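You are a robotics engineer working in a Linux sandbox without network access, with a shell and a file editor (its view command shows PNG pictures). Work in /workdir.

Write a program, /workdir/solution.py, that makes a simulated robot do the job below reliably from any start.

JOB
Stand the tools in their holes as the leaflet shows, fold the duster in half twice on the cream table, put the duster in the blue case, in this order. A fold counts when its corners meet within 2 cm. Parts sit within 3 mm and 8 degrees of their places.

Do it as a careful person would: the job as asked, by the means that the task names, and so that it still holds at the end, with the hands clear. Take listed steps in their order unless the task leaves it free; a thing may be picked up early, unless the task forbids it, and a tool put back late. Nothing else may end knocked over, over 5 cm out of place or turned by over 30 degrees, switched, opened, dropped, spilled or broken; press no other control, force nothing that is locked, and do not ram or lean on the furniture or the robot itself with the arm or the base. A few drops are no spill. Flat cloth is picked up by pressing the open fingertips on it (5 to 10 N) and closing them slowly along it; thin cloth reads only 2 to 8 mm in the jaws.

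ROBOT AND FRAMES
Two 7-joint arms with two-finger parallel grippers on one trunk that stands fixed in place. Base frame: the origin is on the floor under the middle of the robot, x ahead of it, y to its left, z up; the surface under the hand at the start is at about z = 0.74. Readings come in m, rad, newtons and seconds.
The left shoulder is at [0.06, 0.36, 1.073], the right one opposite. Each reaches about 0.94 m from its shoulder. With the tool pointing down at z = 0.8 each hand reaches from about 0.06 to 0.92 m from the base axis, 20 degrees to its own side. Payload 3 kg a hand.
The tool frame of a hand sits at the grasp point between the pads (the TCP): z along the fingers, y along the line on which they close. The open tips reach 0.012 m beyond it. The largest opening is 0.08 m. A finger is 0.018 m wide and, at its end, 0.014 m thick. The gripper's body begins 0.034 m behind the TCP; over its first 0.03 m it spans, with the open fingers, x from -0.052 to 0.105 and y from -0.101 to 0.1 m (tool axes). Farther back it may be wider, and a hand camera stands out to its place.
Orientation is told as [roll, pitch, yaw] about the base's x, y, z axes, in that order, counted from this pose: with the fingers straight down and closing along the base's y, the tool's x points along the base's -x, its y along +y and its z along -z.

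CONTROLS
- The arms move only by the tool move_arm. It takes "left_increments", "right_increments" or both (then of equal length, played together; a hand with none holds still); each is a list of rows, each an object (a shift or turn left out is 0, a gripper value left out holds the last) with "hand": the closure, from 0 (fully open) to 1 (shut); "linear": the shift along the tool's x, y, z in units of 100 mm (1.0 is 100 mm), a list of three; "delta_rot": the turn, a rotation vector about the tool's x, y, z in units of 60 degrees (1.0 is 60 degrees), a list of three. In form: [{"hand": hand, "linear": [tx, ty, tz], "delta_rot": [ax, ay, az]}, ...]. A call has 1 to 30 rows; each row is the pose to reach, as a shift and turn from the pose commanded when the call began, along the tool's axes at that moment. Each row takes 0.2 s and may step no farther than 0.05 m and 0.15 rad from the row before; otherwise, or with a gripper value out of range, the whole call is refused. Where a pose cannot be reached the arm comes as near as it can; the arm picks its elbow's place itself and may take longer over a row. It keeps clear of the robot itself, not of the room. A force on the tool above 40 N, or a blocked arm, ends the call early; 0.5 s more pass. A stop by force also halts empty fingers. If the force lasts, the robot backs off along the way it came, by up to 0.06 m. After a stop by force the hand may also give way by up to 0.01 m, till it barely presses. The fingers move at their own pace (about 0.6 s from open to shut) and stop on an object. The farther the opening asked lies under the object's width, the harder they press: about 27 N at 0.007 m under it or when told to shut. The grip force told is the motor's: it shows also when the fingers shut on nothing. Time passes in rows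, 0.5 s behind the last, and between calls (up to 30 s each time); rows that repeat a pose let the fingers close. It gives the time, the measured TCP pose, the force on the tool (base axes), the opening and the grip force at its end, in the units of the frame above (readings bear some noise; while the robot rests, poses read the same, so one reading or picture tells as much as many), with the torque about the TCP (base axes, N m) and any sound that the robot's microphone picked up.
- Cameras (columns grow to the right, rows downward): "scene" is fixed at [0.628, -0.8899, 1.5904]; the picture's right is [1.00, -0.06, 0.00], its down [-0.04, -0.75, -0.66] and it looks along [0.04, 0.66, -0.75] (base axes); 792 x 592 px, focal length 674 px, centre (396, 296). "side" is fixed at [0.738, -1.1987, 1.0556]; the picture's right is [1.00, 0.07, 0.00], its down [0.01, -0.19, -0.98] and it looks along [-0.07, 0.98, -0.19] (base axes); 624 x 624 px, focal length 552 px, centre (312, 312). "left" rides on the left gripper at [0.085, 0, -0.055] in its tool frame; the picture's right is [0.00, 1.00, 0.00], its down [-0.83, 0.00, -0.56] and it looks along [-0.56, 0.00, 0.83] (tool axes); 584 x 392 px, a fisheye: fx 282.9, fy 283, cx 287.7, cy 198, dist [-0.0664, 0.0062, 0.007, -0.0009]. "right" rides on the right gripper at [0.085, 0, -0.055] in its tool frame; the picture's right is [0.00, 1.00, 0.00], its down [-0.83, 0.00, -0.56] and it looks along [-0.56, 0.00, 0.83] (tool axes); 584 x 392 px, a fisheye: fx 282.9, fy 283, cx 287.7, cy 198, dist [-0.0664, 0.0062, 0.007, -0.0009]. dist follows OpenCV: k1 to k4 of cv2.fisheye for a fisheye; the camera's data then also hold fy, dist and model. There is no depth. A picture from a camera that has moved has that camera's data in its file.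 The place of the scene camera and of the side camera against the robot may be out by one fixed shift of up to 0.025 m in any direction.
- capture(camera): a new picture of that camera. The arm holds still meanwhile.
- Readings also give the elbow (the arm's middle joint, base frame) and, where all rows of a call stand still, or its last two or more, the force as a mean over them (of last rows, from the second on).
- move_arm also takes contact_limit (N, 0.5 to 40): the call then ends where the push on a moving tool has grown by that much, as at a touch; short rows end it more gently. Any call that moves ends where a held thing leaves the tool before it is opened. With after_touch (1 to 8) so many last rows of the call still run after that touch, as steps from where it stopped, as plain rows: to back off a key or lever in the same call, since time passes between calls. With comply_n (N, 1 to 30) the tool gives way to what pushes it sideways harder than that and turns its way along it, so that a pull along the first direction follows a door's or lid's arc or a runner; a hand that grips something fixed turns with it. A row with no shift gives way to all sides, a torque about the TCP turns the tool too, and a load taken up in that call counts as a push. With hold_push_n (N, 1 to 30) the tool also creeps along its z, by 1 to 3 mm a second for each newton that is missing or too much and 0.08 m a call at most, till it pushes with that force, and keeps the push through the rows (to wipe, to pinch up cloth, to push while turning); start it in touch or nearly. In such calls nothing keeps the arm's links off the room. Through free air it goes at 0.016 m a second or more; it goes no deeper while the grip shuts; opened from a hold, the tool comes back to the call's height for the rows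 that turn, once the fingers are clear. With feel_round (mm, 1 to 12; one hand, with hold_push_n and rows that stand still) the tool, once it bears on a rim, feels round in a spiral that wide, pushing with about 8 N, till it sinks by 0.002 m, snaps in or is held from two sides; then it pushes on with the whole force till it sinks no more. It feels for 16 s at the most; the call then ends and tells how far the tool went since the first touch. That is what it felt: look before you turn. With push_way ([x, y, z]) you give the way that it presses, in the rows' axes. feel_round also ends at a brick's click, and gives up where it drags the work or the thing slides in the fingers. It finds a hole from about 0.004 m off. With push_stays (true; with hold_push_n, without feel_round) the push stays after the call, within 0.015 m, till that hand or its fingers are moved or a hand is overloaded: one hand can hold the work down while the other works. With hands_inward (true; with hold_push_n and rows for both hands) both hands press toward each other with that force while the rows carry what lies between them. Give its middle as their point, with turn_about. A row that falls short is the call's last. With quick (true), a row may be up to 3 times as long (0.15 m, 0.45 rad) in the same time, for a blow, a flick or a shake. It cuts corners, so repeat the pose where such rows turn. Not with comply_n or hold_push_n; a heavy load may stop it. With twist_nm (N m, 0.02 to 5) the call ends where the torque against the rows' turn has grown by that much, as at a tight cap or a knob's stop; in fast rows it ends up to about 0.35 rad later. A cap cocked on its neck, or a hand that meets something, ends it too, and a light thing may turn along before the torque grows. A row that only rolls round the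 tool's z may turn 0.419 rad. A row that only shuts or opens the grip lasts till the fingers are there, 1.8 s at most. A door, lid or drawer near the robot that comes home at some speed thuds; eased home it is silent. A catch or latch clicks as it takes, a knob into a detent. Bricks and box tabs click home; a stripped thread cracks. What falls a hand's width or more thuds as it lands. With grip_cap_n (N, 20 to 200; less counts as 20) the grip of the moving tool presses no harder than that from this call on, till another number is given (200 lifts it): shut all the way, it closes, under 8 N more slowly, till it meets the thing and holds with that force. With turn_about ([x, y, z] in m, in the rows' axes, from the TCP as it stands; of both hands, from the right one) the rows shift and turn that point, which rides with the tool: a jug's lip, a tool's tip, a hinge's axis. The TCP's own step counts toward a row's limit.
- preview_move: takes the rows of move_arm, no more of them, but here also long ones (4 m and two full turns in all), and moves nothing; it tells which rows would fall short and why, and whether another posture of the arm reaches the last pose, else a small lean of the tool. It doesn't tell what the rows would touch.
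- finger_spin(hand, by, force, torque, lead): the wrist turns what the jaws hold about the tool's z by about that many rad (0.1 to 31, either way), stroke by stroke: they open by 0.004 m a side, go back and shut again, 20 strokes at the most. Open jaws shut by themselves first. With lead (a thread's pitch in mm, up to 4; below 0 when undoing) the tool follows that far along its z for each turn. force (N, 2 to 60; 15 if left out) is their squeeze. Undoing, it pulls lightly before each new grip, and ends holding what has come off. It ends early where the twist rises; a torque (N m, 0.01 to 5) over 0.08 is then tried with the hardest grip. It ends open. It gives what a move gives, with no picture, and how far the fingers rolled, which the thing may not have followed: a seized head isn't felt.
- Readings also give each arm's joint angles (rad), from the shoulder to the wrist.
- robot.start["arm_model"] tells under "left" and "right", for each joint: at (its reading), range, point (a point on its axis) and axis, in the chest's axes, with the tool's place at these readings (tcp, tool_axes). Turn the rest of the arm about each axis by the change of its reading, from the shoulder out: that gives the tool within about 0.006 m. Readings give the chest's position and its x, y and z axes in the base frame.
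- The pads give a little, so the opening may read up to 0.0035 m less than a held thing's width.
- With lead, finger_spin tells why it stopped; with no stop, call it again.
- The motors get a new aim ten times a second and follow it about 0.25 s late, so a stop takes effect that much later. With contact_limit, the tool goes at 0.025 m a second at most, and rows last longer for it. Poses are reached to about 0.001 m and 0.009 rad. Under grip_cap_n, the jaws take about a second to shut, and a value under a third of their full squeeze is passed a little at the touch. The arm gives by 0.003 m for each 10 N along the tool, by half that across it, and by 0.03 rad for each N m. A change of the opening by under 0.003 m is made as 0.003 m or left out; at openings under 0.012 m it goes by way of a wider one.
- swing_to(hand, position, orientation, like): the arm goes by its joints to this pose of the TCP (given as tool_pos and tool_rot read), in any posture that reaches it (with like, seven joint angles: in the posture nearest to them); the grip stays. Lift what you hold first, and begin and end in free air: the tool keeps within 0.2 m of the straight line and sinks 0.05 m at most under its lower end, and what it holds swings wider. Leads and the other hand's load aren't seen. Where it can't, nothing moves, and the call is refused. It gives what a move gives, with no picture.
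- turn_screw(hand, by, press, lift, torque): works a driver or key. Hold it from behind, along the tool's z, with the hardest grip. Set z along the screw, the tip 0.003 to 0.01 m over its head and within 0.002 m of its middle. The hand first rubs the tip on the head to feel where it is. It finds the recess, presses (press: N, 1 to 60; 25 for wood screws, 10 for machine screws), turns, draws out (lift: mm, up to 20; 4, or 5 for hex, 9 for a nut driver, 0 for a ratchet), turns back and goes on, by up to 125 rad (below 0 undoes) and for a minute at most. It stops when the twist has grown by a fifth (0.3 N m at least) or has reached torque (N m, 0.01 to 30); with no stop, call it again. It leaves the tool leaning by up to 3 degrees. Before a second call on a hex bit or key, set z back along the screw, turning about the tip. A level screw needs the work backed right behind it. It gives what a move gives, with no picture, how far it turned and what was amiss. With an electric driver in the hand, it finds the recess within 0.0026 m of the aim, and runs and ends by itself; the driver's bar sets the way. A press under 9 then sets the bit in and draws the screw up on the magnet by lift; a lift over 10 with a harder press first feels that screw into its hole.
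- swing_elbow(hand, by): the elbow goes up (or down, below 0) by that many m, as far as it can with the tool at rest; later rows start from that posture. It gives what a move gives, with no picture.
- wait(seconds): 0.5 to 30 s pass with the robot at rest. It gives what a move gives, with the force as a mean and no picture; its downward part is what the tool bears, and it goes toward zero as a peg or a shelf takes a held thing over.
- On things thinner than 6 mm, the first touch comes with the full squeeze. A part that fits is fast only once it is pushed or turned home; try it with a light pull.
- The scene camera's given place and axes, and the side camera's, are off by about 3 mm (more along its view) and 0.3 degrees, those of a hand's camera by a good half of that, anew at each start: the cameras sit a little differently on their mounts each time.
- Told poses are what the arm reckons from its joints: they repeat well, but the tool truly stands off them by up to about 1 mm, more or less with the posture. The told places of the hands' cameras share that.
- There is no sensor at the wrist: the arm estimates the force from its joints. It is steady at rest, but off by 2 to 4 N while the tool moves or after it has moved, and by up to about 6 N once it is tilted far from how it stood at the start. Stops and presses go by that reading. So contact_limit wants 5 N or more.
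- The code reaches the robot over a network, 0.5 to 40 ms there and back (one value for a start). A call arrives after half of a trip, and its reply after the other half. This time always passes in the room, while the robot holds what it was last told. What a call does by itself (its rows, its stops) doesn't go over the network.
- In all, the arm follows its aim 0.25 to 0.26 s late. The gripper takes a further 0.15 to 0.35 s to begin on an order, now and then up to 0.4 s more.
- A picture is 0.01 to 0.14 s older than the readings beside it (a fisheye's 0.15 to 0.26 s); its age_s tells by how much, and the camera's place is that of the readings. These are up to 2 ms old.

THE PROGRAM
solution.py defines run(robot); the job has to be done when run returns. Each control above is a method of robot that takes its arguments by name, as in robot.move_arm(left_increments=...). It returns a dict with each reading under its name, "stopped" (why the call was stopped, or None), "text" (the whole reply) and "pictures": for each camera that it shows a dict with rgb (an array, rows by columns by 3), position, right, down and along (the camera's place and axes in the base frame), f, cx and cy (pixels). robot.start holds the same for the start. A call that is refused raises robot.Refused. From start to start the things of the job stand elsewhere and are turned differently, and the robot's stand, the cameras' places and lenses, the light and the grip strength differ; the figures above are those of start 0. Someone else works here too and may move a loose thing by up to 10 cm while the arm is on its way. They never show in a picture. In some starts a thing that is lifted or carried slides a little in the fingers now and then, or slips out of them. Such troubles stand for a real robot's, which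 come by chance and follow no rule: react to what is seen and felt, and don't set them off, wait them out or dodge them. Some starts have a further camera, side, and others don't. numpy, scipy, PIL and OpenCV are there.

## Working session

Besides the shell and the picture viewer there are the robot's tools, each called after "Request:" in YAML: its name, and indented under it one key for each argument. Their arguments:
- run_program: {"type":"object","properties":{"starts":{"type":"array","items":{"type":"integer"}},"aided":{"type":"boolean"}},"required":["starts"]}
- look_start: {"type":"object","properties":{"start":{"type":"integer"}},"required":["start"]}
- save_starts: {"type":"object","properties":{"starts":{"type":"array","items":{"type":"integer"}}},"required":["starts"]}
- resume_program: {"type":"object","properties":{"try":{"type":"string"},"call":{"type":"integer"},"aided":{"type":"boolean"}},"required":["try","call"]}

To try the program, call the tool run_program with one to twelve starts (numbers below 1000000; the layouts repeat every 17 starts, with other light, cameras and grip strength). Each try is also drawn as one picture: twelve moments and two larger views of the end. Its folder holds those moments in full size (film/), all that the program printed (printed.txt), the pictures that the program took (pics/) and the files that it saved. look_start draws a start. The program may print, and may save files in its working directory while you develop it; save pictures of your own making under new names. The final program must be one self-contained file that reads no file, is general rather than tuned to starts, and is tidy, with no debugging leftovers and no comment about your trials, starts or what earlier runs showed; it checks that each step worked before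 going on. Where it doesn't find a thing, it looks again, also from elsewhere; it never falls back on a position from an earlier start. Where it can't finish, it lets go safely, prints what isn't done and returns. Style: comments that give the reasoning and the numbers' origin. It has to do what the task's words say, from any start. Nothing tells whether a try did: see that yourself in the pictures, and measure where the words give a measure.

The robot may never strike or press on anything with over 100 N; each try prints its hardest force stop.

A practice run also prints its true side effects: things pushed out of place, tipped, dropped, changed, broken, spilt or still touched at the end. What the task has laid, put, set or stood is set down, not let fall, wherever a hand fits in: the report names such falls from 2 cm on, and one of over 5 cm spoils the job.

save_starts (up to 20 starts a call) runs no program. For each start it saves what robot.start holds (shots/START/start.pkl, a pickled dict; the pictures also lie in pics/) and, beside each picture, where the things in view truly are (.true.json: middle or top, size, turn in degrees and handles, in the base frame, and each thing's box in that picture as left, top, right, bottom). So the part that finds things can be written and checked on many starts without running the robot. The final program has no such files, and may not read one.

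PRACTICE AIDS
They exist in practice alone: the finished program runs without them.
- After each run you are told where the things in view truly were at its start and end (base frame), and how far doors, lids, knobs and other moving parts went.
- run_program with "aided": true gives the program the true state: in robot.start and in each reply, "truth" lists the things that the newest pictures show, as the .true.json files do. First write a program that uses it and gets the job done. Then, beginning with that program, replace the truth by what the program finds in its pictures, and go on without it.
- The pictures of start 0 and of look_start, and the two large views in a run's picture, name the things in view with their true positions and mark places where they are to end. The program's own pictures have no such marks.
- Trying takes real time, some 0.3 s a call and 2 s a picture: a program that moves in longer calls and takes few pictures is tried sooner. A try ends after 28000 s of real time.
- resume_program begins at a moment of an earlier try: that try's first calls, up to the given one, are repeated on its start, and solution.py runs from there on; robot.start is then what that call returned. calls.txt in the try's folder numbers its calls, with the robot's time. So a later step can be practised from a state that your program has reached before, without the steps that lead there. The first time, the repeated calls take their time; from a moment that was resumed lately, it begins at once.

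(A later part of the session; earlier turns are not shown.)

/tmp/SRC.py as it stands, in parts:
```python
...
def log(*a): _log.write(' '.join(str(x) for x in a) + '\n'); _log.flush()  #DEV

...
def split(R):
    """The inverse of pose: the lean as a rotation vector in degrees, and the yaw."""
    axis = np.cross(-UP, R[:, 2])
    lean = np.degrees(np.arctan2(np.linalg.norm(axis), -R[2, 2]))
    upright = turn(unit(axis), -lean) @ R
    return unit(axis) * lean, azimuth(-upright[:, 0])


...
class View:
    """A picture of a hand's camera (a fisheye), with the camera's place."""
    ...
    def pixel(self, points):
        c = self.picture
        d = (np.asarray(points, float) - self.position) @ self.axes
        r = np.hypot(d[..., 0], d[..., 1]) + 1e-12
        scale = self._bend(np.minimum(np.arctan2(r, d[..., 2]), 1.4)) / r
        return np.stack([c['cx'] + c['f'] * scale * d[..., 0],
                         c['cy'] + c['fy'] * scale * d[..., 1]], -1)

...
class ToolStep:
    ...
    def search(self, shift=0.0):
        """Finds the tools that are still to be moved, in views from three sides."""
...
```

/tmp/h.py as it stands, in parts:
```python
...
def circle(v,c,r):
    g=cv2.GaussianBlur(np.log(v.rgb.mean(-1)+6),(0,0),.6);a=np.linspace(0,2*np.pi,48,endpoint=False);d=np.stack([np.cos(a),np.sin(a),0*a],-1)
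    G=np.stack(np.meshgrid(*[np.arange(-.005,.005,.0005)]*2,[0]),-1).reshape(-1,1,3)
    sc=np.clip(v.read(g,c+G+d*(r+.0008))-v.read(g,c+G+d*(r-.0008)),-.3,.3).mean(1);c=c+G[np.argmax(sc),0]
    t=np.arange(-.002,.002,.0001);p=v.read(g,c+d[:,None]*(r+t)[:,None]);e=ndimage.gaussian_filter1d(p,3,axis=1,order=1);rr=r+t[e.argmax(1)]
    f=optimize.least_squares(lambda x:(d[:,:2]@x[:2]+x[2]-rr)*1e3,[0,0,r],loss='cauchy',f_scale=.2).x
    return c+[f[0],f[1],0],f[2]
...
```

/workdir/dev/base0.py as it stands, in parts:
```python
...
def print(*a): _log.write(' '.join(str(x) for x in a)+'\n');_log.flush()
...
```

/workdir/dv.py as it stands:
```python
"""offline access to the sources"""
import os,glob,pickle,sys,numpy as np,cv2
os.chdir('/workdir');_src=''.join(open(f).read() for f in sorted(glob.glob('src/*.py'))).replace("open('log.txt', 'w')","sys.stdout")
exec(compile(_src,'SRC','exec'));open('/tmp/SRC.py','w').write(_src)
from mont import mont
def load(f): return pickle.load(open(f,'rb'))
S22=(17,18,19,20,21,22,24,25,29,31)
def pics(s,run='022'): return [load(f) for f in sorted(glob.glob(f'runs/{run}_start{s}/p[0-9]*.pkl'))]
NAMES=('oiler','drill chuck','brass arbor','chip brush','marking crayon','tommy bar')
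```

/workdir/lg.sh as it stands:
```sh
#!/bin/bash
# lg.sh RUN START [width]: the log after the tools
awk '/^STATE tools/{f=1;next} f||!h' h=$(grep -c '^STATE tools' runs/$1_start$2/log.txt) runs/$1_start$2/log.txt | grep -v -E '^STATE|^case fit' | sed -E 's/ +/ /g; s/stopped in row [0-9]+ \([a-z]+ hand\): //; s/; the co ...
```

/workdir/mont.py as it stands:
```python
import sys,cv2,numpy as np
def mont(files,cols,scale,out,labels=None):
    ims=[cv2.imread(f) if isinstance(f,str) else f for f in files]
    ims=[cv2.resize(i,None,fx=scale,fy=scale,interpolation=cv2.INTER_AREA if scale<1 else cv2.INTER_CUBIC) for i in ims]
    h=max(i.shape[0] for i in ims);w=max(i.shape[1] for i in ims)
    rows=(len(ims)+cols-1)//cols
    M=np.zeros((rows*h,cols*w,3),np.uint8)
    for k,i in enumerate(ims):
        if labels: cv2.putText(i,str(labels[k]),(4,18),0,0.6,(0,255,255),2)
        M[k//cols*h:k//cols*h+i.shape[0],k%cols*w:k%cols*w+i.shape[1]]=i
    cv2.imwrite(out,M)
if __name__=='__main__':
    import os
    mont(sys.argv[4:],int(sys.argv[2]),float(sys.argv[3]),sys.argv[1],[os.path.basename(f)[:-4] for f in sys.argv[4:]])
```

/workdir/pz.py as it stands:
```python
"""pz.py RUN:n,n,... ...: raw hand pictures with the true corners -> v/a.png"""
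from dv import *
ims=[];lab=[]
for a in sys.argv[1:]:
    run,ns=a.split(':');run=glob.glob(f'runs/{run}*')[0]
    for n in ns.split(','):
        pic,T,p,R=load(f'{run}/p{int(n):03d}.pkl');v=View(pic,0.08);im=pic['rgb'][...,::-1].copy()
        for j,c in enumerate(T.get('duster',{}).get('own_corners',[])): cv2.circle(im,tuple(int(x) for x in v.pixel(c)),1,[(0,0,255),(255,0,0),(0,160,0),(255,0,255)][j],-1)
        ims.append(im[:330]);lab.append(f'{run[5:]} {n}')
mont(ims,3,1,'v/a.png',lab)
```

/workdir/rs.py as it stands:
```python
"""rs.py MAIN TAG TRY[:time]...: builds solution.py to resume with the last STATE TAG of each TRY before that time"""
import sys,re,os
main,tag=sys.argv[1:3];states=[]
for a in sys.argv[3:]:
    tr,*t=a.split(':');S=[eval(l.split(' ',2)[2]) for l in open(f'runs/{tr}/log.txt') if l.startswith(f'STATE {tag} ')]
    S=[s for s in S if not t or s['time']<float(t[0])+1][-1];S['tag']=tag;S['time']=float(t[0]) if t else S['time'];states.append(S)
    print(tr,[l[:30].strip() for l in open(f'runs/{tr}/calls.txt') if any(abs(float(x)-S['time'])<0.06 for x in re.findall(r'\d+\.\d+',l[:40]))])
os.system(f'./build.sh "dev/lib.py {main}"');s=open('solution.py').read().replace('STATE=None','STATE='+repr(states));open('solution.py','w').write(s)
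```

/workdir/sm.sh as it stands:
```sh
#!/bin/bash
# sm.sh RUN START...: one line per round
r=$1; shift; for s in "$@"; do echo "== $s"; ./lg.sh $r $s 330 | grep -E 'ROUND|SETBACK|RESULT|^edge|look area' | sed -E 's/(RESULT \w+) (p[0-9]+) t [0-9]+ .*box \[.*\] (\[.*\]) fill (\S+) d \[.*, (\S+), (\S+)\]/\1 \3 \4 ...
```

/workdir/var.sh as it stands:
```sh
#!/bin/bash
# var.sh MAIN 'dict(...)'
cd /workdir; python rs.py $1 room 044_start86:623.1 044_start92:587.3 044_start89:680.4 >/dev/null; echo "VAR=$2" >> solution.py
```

```bash
cd /workdir; grep -hE 'VAR|RESULT|!|side|^F|far end' runs/05[34]*/log.txt | cut -c1-200; python pz.py 053:3,5,6,8,9,10 054:3,5,6,8,9,10
```

```text
VAR {'path': ((0.07, 0.8, -10), (0.022, 0.775, -20)), 'insets': (0.006, 0.03), 'drag': 0.012, 'hold': 2, 'g': 0.045}
RESULT released p3 t 632 [[-12, 112, 0], [-4, 98, 10], [280, 118, 1], [268, 118, 8]]  pairs [14. 18.]
F [1.3 0.9 0.7] [ 1.8 -2.   1.8] 0.7554 0.7563
RESULT pressed p4 t 642 [[-12, 112, 0], [-5, 98, 11], [280, 118, 1], [267, 115, 11]]  pairs [16. 19.]
F [0.1 2.1 5.8] [ 0.6 -0.6 -0.2] 0.7569 0.7558
RESULT pressed p5 t 651 [[-12, 112, 0], [-3, 93, 2], [280, 118, 1], [267, 115, 11]]  pairs [16. 20.]
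RESULT far p6 t 656 [[-12, 112, 0], [-3, 93, 2], [280, 118, 1], [267, 115, 11]]  pairs [16. 20.]
RESULT fold1 p7 t 666 [[-12, 112, 0], [-3, 93, 2], [280, 118, 1], [267, 115, 11]] box [135. 181.] [311. 155.] fill 0.91 pairs [16. 20.]
[678 p8] far end 0.12300000000000018 0.08500000000000016 -0.13 -0.01499999999999994 [[121, 85, 1], [106, 86, 13], [-37, 93, 76], [-37, 115, 82]] w 0.0797 0.0025 elb 1.40 1.36
RESULT fold2 p9 t 688 [[121, 85, 1], [108, 85, 7], [111, 91, 14], [103, 72, 15]] box [ 55. 157.] [151. 160.] fill 0.91 max 26 xy 22
RESULT end p10 t 693 [[121, 85, 1], [108, 85, 7], [111, 91, 14], [103, 72, 15]]  max 26 xy 22
VAR {'path': ((0.07, 0.8, -10), (0.022, 0.775, -20)), 'insets': (0.006, 0.03), 'drag': 0.012, 'hold': 2, 'g': 0.045}
RESULT released p3 t 689 [[-13, 110, -4], [-1, 104, 1], [282, 112, 1], [277, 111, 6]]  pairs [ 7. 14.]
F [ 2.1 -0.6  2.2] [-0.5  0.6  1.2] 0.7558 0.7555
RESULT pressed p4 t 700 [[-13, 108, -4], [-2, 103, -2], [283, 111, 1], [279, 107, 2]]  pairs [ 6. 12.]
F [ 1.2 -0.1  2. ] [-1.7  2.6  0.9] 0.7562 0.7556
RESULT pressed p5 t 709 [[-13, 108, -4], [-2, 103, -1], [283, 111, 1], [278, 106, 2]]  pairs [ 7. 12.]
RESULT far p6 t 714 [[-13, 108, -4], [-2, 103, -1], [283, 111, 1], [278, 106, 2]]  pairs [ 7. 12.]
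RESULT fold1 p7 t 726 [[-13, 108, -4], [-2, 103, -1], [283, 111, 1], [278, 106, 2]] box [132. 176.] [315. 153.] fill 0.93 pairs [ 7. 12.]
[738 p8] far end 0.13500000000000018 0.08900000000000022 -0.13 -0.018999999999999913 [[-49, 111, 82], [-39, 102, 72], [137, 88, 2], [142, 93, 1]] w 0.0800 0.0028 elb 1.39 1.37
[743 p9] far end 0.1270000000000002 0.08900000000000019 -0.13950000000000018 -0.018999999999999913 [[-49, 111, 81], [-38, 103, 71], [127, 88, 2], [131, 92, 1]] w 0.0800 0.0028 elb 1.39 1.37
RESULT fold2 p10 t 753 [[131, 92, 1], [127, 87, 2], [115, 94, 16], [121, 100, 20]] box [ 61. 162.] [147. 151.] fill 0.95 max 23 xy 16
RESULT end p11 t 758 [[131, 92, 1], [127, 87, 2], [115, 94, 16], [121, 100, 20]]  max 23 xy 16
```

View /workdir/v/a.png

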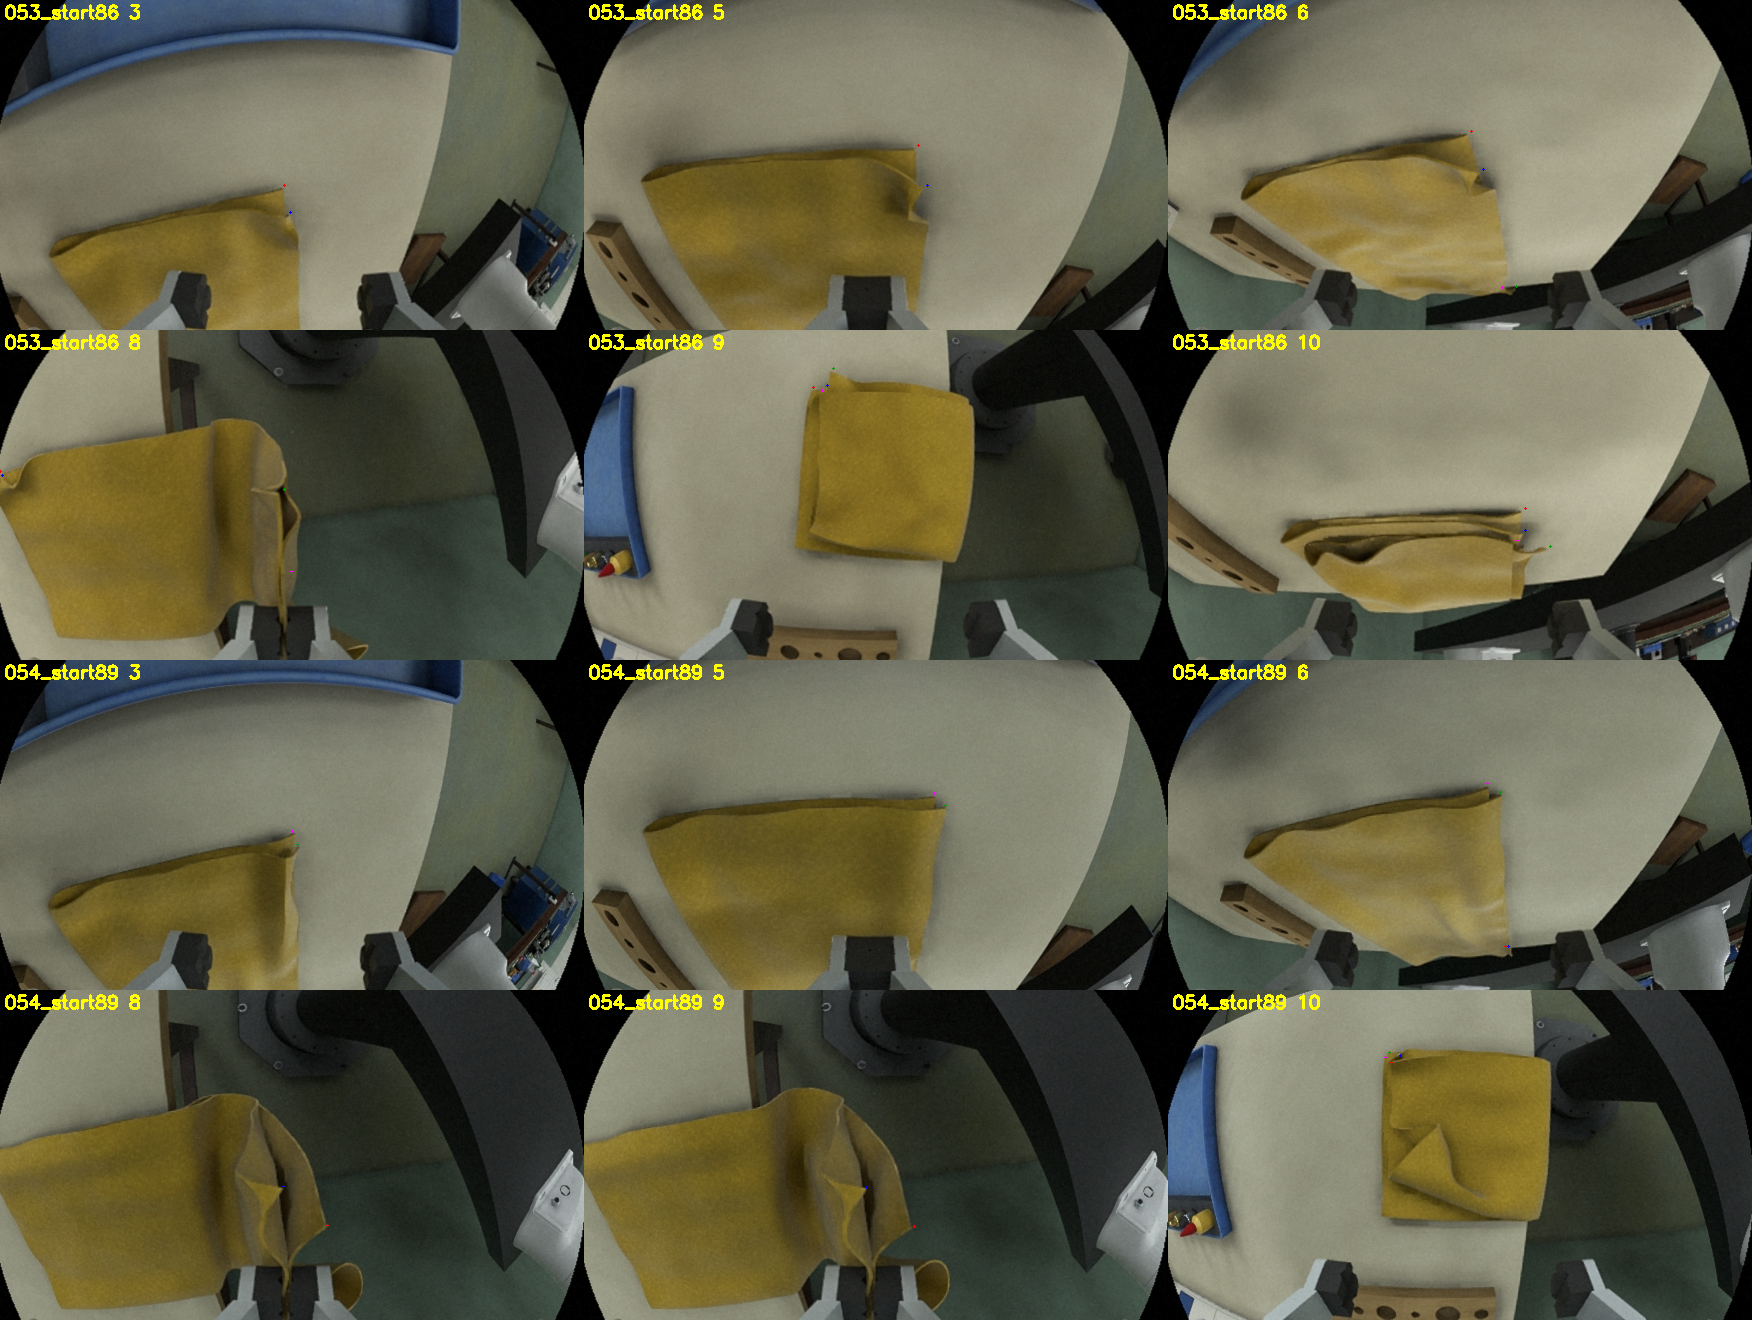

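```bash
cd /workdir; cat > /tmp/a.py <<'E'
import re,glob,numpy as np,collections
W=collections.defaultdict(list)
for f in sorted(glob.glob('runs/044*/log.txt')+glob.glob('runs/037*/log.txt')):
    kind=None
    for l in open(f):
        if l.startswith('edge'): kind='whole' if 'True' in l else 'other'
        if l.startswith('ROUND'): kind='tip'
        m=re.search(r'pinch (\w)\w+ .* w (\S+) (\S+)',l)
        if m: W[f[5:8],kind,m[1]].append(round(float(m[2 if m[1]=='l' else 3])*1e4))
for k in sorted(W,key=str): print(k,sorted(W[k]))
E
python - < /tmp/a.py; python - <<'E'
import json,glob
f=sorted(glob.glob('/workdir/shots/*/pics/*scene*.true.json')+glob.glob('/workdir/shots/*/*scene*.true.json'))[0]
d=json.load(open(f));d=d if isinstance(d,list) else d.get('things',d)
print([t for t in d if 'duster' in str(t)[:40]])
E
```

```text
('037', 'other', 'l') [0, 0, 0, 0, 0, 0, 0, 0, 0, 0, 0, 0, 0, 0, 5, 7, 7, 7, 10, 14, 16, 17, 17, 18, 18, 18, 19, 19, 19, 19, 20, 20, 22, 22, 22, 23, 23, 23, 23, 23, 25, 26, 26, 26, 26, 27, 30, 31, 32, 34, 35, 35, 35, 36, 38, 38, 38, 38, 38, 42, 43, 45, 51, 62, 62, 64, 65, 67, 76, 77, 80, 86, 370]
('037', 'other', 'r') [0, 0, 0, 0, 0, 0, 0, 0, 0, 13, 15, 16, 17, 18, 19, 19, 19, 19, 19, 19, 22, 22, 22, 22, 25, 26, 26, 26, 26, 27, 29, 29, 29, 30, 30, 30, 31, 32, 32, 35, 38, 43, 43, 46, 48, 53, 63, 74, 76, 76, 80]
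('037', 'tip', 'r') [18, 26, 29, 30, 31, 36, 68, 119]
('037', 'whole', 'l') [0, 0, 0, 0, 0, 0, 0, 0, 0, 0, 7, 19, 31, 66]
('037', 'whole', 'r') [17, 66, 70]
('044', 'other', 'l') [0, 0, 0, 0, 0, 16, 18, 19, 20, 22, 22, 22, 22, 23, 23, 23, 25, 26, 27, 28, 29, 29, 29, 29, 29, 29, 29, 29, 30, 30, 30, 30, 32, 32, 32, 32, 33, 34, 36, 36, 36, 37, 37, 38, 39, 39, 41, 41, 41, 46, 49, 53, 57, 68, 69, 72, 77, 83, 83, 110, 397]
('044', 'other', 'r') [0, 0, 0, 0, 0, 12, 15, 19, 21, 21, 22, 22, 22, 23, 23, 23, 23, 23, 25, 25, 27, 28, 28, 29, 29, 29, 30, 30, 30, 31, 32, 32, 34, 35, 35, 36, 36, 37, 37, 38, 40, 40, 41, 43, 43, 43, 46, 47, 48, 65, 66, 68, 69, 85, 90, 94, 100, 104]
('044', 'tip', 'r') [0, 0, 0, 0, 17, 18, 23, 24, 25, 26, 27, 28, 30, 36, 43, 45, 69, 104, 104, 108]
('044', 'whole', 'l') [14, 23, 23, 25, 25, 27, 34, 35, 46, 65, 84]
('044', 'whole', 'r') [0, 18, 19, 23, 23, 28, 28, 30, 30, 34, 41, 95]
[{'name': 'duster', 'centre': [0.742, -0.396, 0.761], 'corners': [[0.664, -0.352, 0.743], [0.694, -0.443, 0.76], [0.805, -0.469, 0.742], [0.752, -0.294, 0.741]], 'top_z': 0.819, 'own_corners': [[0.752, -0.294, 0.741], [0.797, -0.377, 0.741], [0.753, -0.467, 0.789], [0.679, -0.347, 0.75]], 'lies_open': 0.22, 'box': [383, 366, 503, 471]}]
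```

```bash
cd /workdir; cat > kz.py <<'E'
"""kz.py RUN:n:corner ...: zoom on a true corner in the raw picture -> v/a.png"""
from dv import *
ims=[];lab=[]
for a in sys.argv[1:]:
    run,n,k=a.split(':');run=glob.glob(f'runs/{run}*')[0]
    pic,T,p,R=load(f'{run}/p{int(n):03d}.pkl');v=View(pic,0.08);im=pic['rgb'][...,::-1].copy();C=np.array(T['duster']['own_corners']);P=v.pixel(C);m=P[int(k)]
    s=200/(0.045*283/np.linalg.norm(C[int(k)]-v.position));M=np.array([[s,0,200-s*m[0]],[0,s,200-s*m[1]]]);im=cv2.warpAffine(im,M,(400,400),flags=cv2.INTER_CUBIC)
    for j,c in enumerate(P): cv2.circle(im,tuple(int(x) for x in M@np.r_[c,1]),2,[(0,0,255),(255,0,0),(0,160,0),(255,0,255)][j],-1)
    ims.append(im);lab.append(a)
mont(ims,4,1,'v/a.png',lab)
E
python kz.py 053:3:1 053:4:1 053:5:1 053:6:1 053:10:2 044_start88:40:0 044_start88:42:0 044_start88:66:3 044_start92:61:1 044_start99:42:0 044_start99:54:1 044_start85:50:2; for s in 85 86 88 89 92 93 99; do ./lg.sh 044 $s 400 | grep -A4 -E '^edge.*True' | grep pinch | sed -E 's/\[\[.*\]\]//' | cut -c1-130; echo; done
```

```text
[843 p46] pinch left [0.032 0.0659] yaw 1 touch 0.7541 True 7  w 0.0023 0.0799 elb 1.23 1.34
[860 p46] pinch right [0.3026 0.0721] yaw -178 touch 0.7543 True 7  w 0.0023 0.0023 elb 1.23 1.30

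[584 p41] pinch left [0.0277 0.0638] yaw 2 touch 0.7542 True 7  w 0.0084 0.0797 elb 1.27 1.36
[597 p41] pinch right [0.2977 0.0739] yaw -178 touch 0.7541 True 7  w 0.0034 0.0019 elb 1.27 1.30

[534 p39] pinch left [0.0262 0.0538] yaw 3 touch 0.7541 True 7  w 0.0025 0.0799 elb 1.28 1.39
[547 p39] pinch right [0.292 0.0661] yaw -177 touch 0.7537 True 7  w 0.0025 0.0034 elb 1.28 1.34
[1217 p64] pinch left [0.0412 0.0415] yaw 7 touch 0.7542 True 7  w 0.0034 0.0797 elb 1.26 1.39
[1228 p64] pinch right [0.3039 0.0698] yaw -173 touch 0.7538 True 7  w 0.0025 0.0095 elb 1.26 1.34

[625 p40] pinch left [0.0752 0.0678] yaw -2 touch 0.7537 True 7  w 0.0025 0.0798 elb 1.23 1.38
[636 p40] pinch right [0.338 0.0559] yaw 177 touch 0.7546 True 7  w 0.0023 0.0000 elb 1.23 1.32
[652 p40] pinch right [0.3382 0.0609] yaw 177 touch 0.7543 True 7  w 0.0023 0.0028 elb 1.23 1.32

[531 p43] pinch left [0.0258 0.0583] yaw 5 touch 0.7543 True 7  w 0.0065 0.0799 elb 1.30 1.37
[547 p43] pinch right [0.2913 0.0819] yaw -175 touch 0.7541 True 7  w 0.0024 0.0030 elb 1.30 1.30
[974 p60] pinch left [0.0228 0.1684] yaw 7 touch 0.7545 True 7  w 0.0027 0.0799 elb 1.30 1.37
[991 p60] pinch right [0.2902 0.2043] yaw -173 touch 0.7561 True 7  w 0.0027 0.0041 elb 1.30 1.26

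[517 p40] pinch left [0.03 0.0661] yaw -1 touch 0.7541 True 7  w 0.0046 0.0798 elb 1.28 1.39
[531 p40] pinch right [0.3021 0.0659] yaw -180 touch 0.7546 True 2  w 0.0018 0.0028 elb 1.28 1.34

[470 p40] pinch left [0.0283 0.0554] yaw 10 touch 0.7545 True 7  w 0.0035 0.0800 elb 1.27 1.35
[482 p40] pinch right [0.292 0.0997] yaw -170 touch 0.7540 True 7  w 0.0021 0.0018 elb 1.27 1.28
[848 p53] pinch left [0.0206 0.0618] yaw 4 touch 0.7541 True 7  w 0.0014 0.0800 elb 1.28 1.35
[864 p53] pinch right [0.287 0.0802] yaw -176 touch 0.7538 True 7  w 0.0014 0.0030 elb 1.28 1.29
[1007 p61] pinch left [0.047 0.068] yaw 1 touch 0.7539 True 7  w 0.0023 0.0798 elb 1.27 1.35
[1019 p61] pinch right [0.3181 0.068 ] yaw -180 touch 0.7542 True 7  w 0.0023 0.0023 elb 1.27 1.29
```

View /workdir/v/a.png

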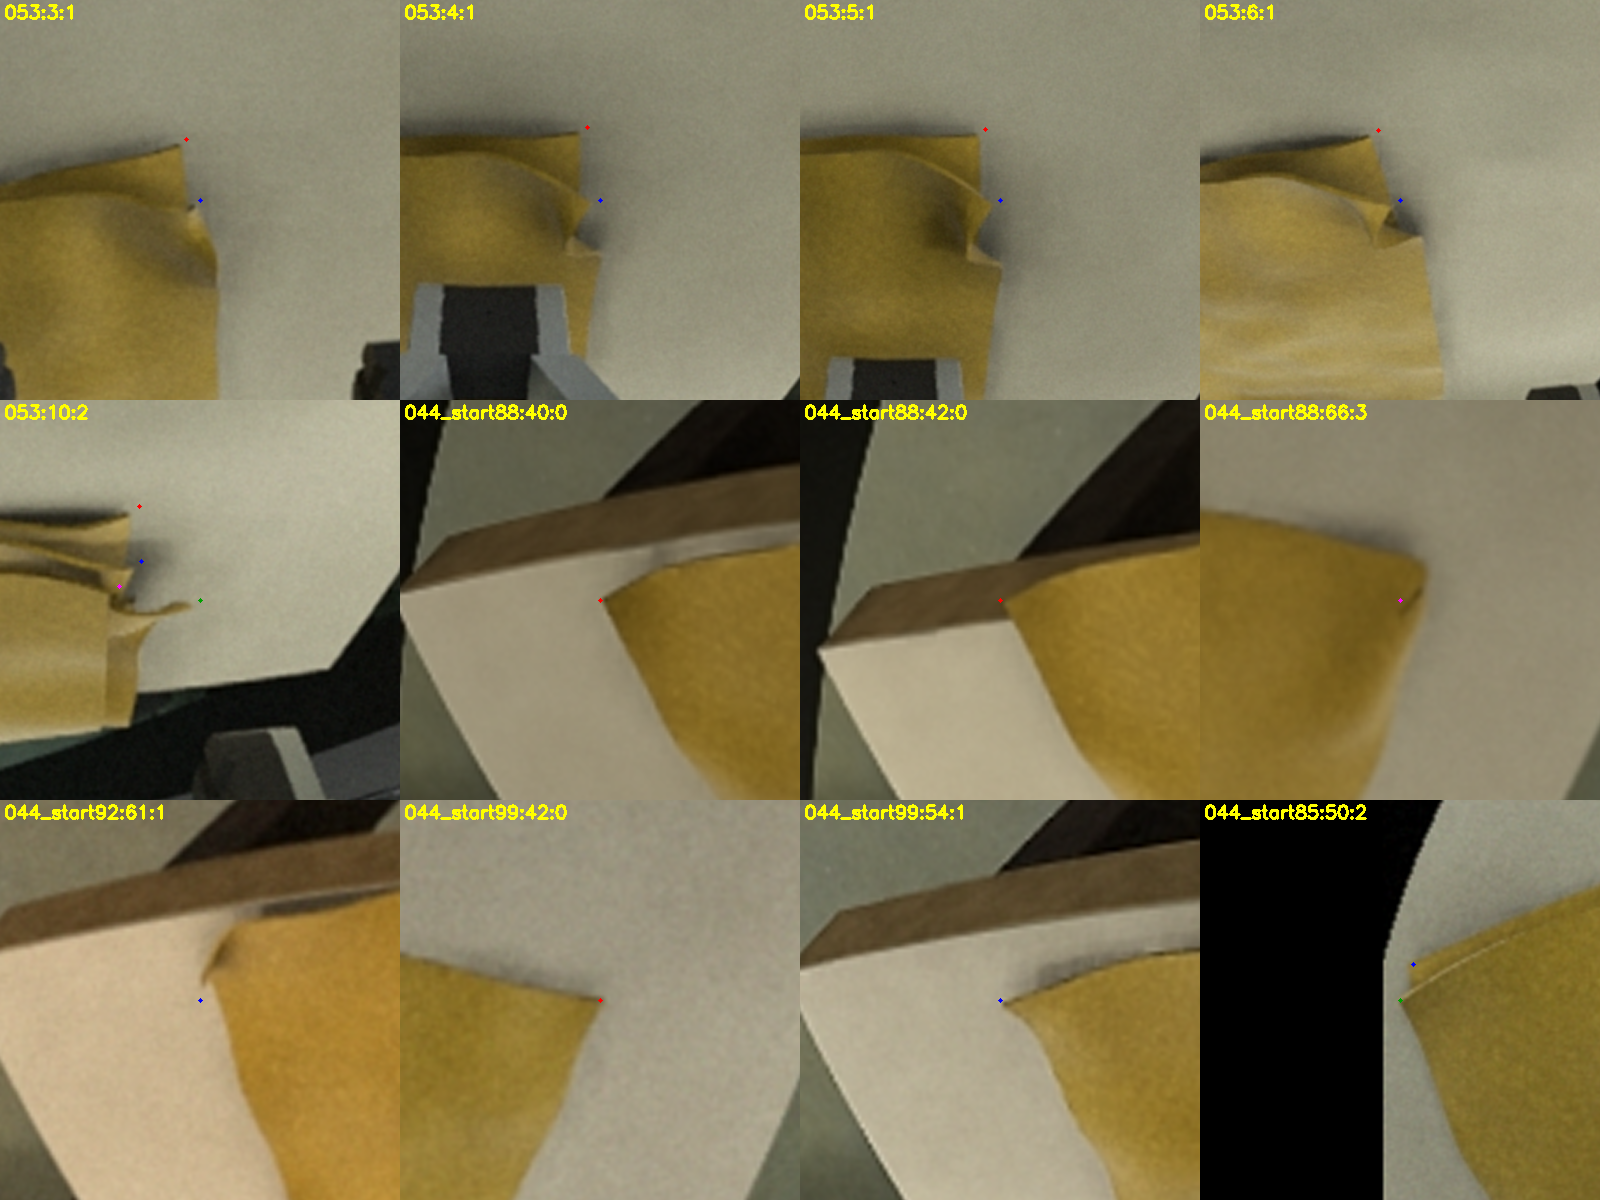

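```bash
cd /workdir
N=30 ./sm.sh 044 90 99; python cm.py 044_start90 'look area' 3 21
```

```text
== 90
p29 0.19 p31 0.16 p32 0.15 
 298 p34 0.07 p35 0.14 
 326 p36 0.20 p37 0.17 
 355 p38 0.22 e False 0.261 ! right lost 
 422 p39 0.24 e False 0.208 
 476 p40 0.46 e False 0.237 
 534 p41 0.71 e False 0.227 
 601 p42 0.85 e False 0.246 
 656 p43 0.83 e False 0.232 
 715 p44 0.86 e False 0.245 
 781 p45 0.83 e False 0.236 
 841 p46 0.86 e False 0.250 
 908 p47 0.85 e False 0.239 ! right arm did not get where it should 
 961 p48 0.83 e False 0.212 
 1023 p49 0.84 e False 0.246 
 1082 p50 0.86 e False 0.240 
 1141 p51 0.87 e False 0.248 

== 99
p29 0.24 p31 0.21 p32 0.13 
 280 p34 0.12 p35 0.12 ! right hand cannot get at the duster 
 297 p36 0.21 p37 0.13 
 327 p38 0.34 e False 0.230 
 380 p39 0.55 e False 0.203 
 445 p40 0.75 e True 0.291 p45 0.51 fold1 [312. 153.] 0.92 max 294.0 p47 0.26 fold2 [198. 151.] 0.73 max 295.0 
 554 p48 0.27 e False 0.196 
 605 p49 0.54 e False 0.207 
 668 p50 0.77 e False 0.234 
 719 p51 0.78 e False 0.234 
 778 p52 0.77 e False 0.224 
 826 p53 0.87 e True 0.291 
 926 p60 1.03 e False 0.275 
 984 p61 0.90 e True 0.295 p68 0.51 fold1 [314. 150.] 0.92 max 298.0 p70 0.30 fold2 [218. 156.] 0.76 max 234.0 
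 1108 p71 0.31 e False 0.193 
 1159 p72 0.29 e False 0.185 ! right arm did not get where it should 
 1190 p73 0.30 e False 0.209 
```

View /workdir/v/a.png

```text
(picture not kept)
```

```bash
cd /workdir; python kz.py 054:11:0 054:10:0 046:13:0 053:10:0; cp v/a.png v/b.png; python pz.py 054:11
```

```text
(no output)
```

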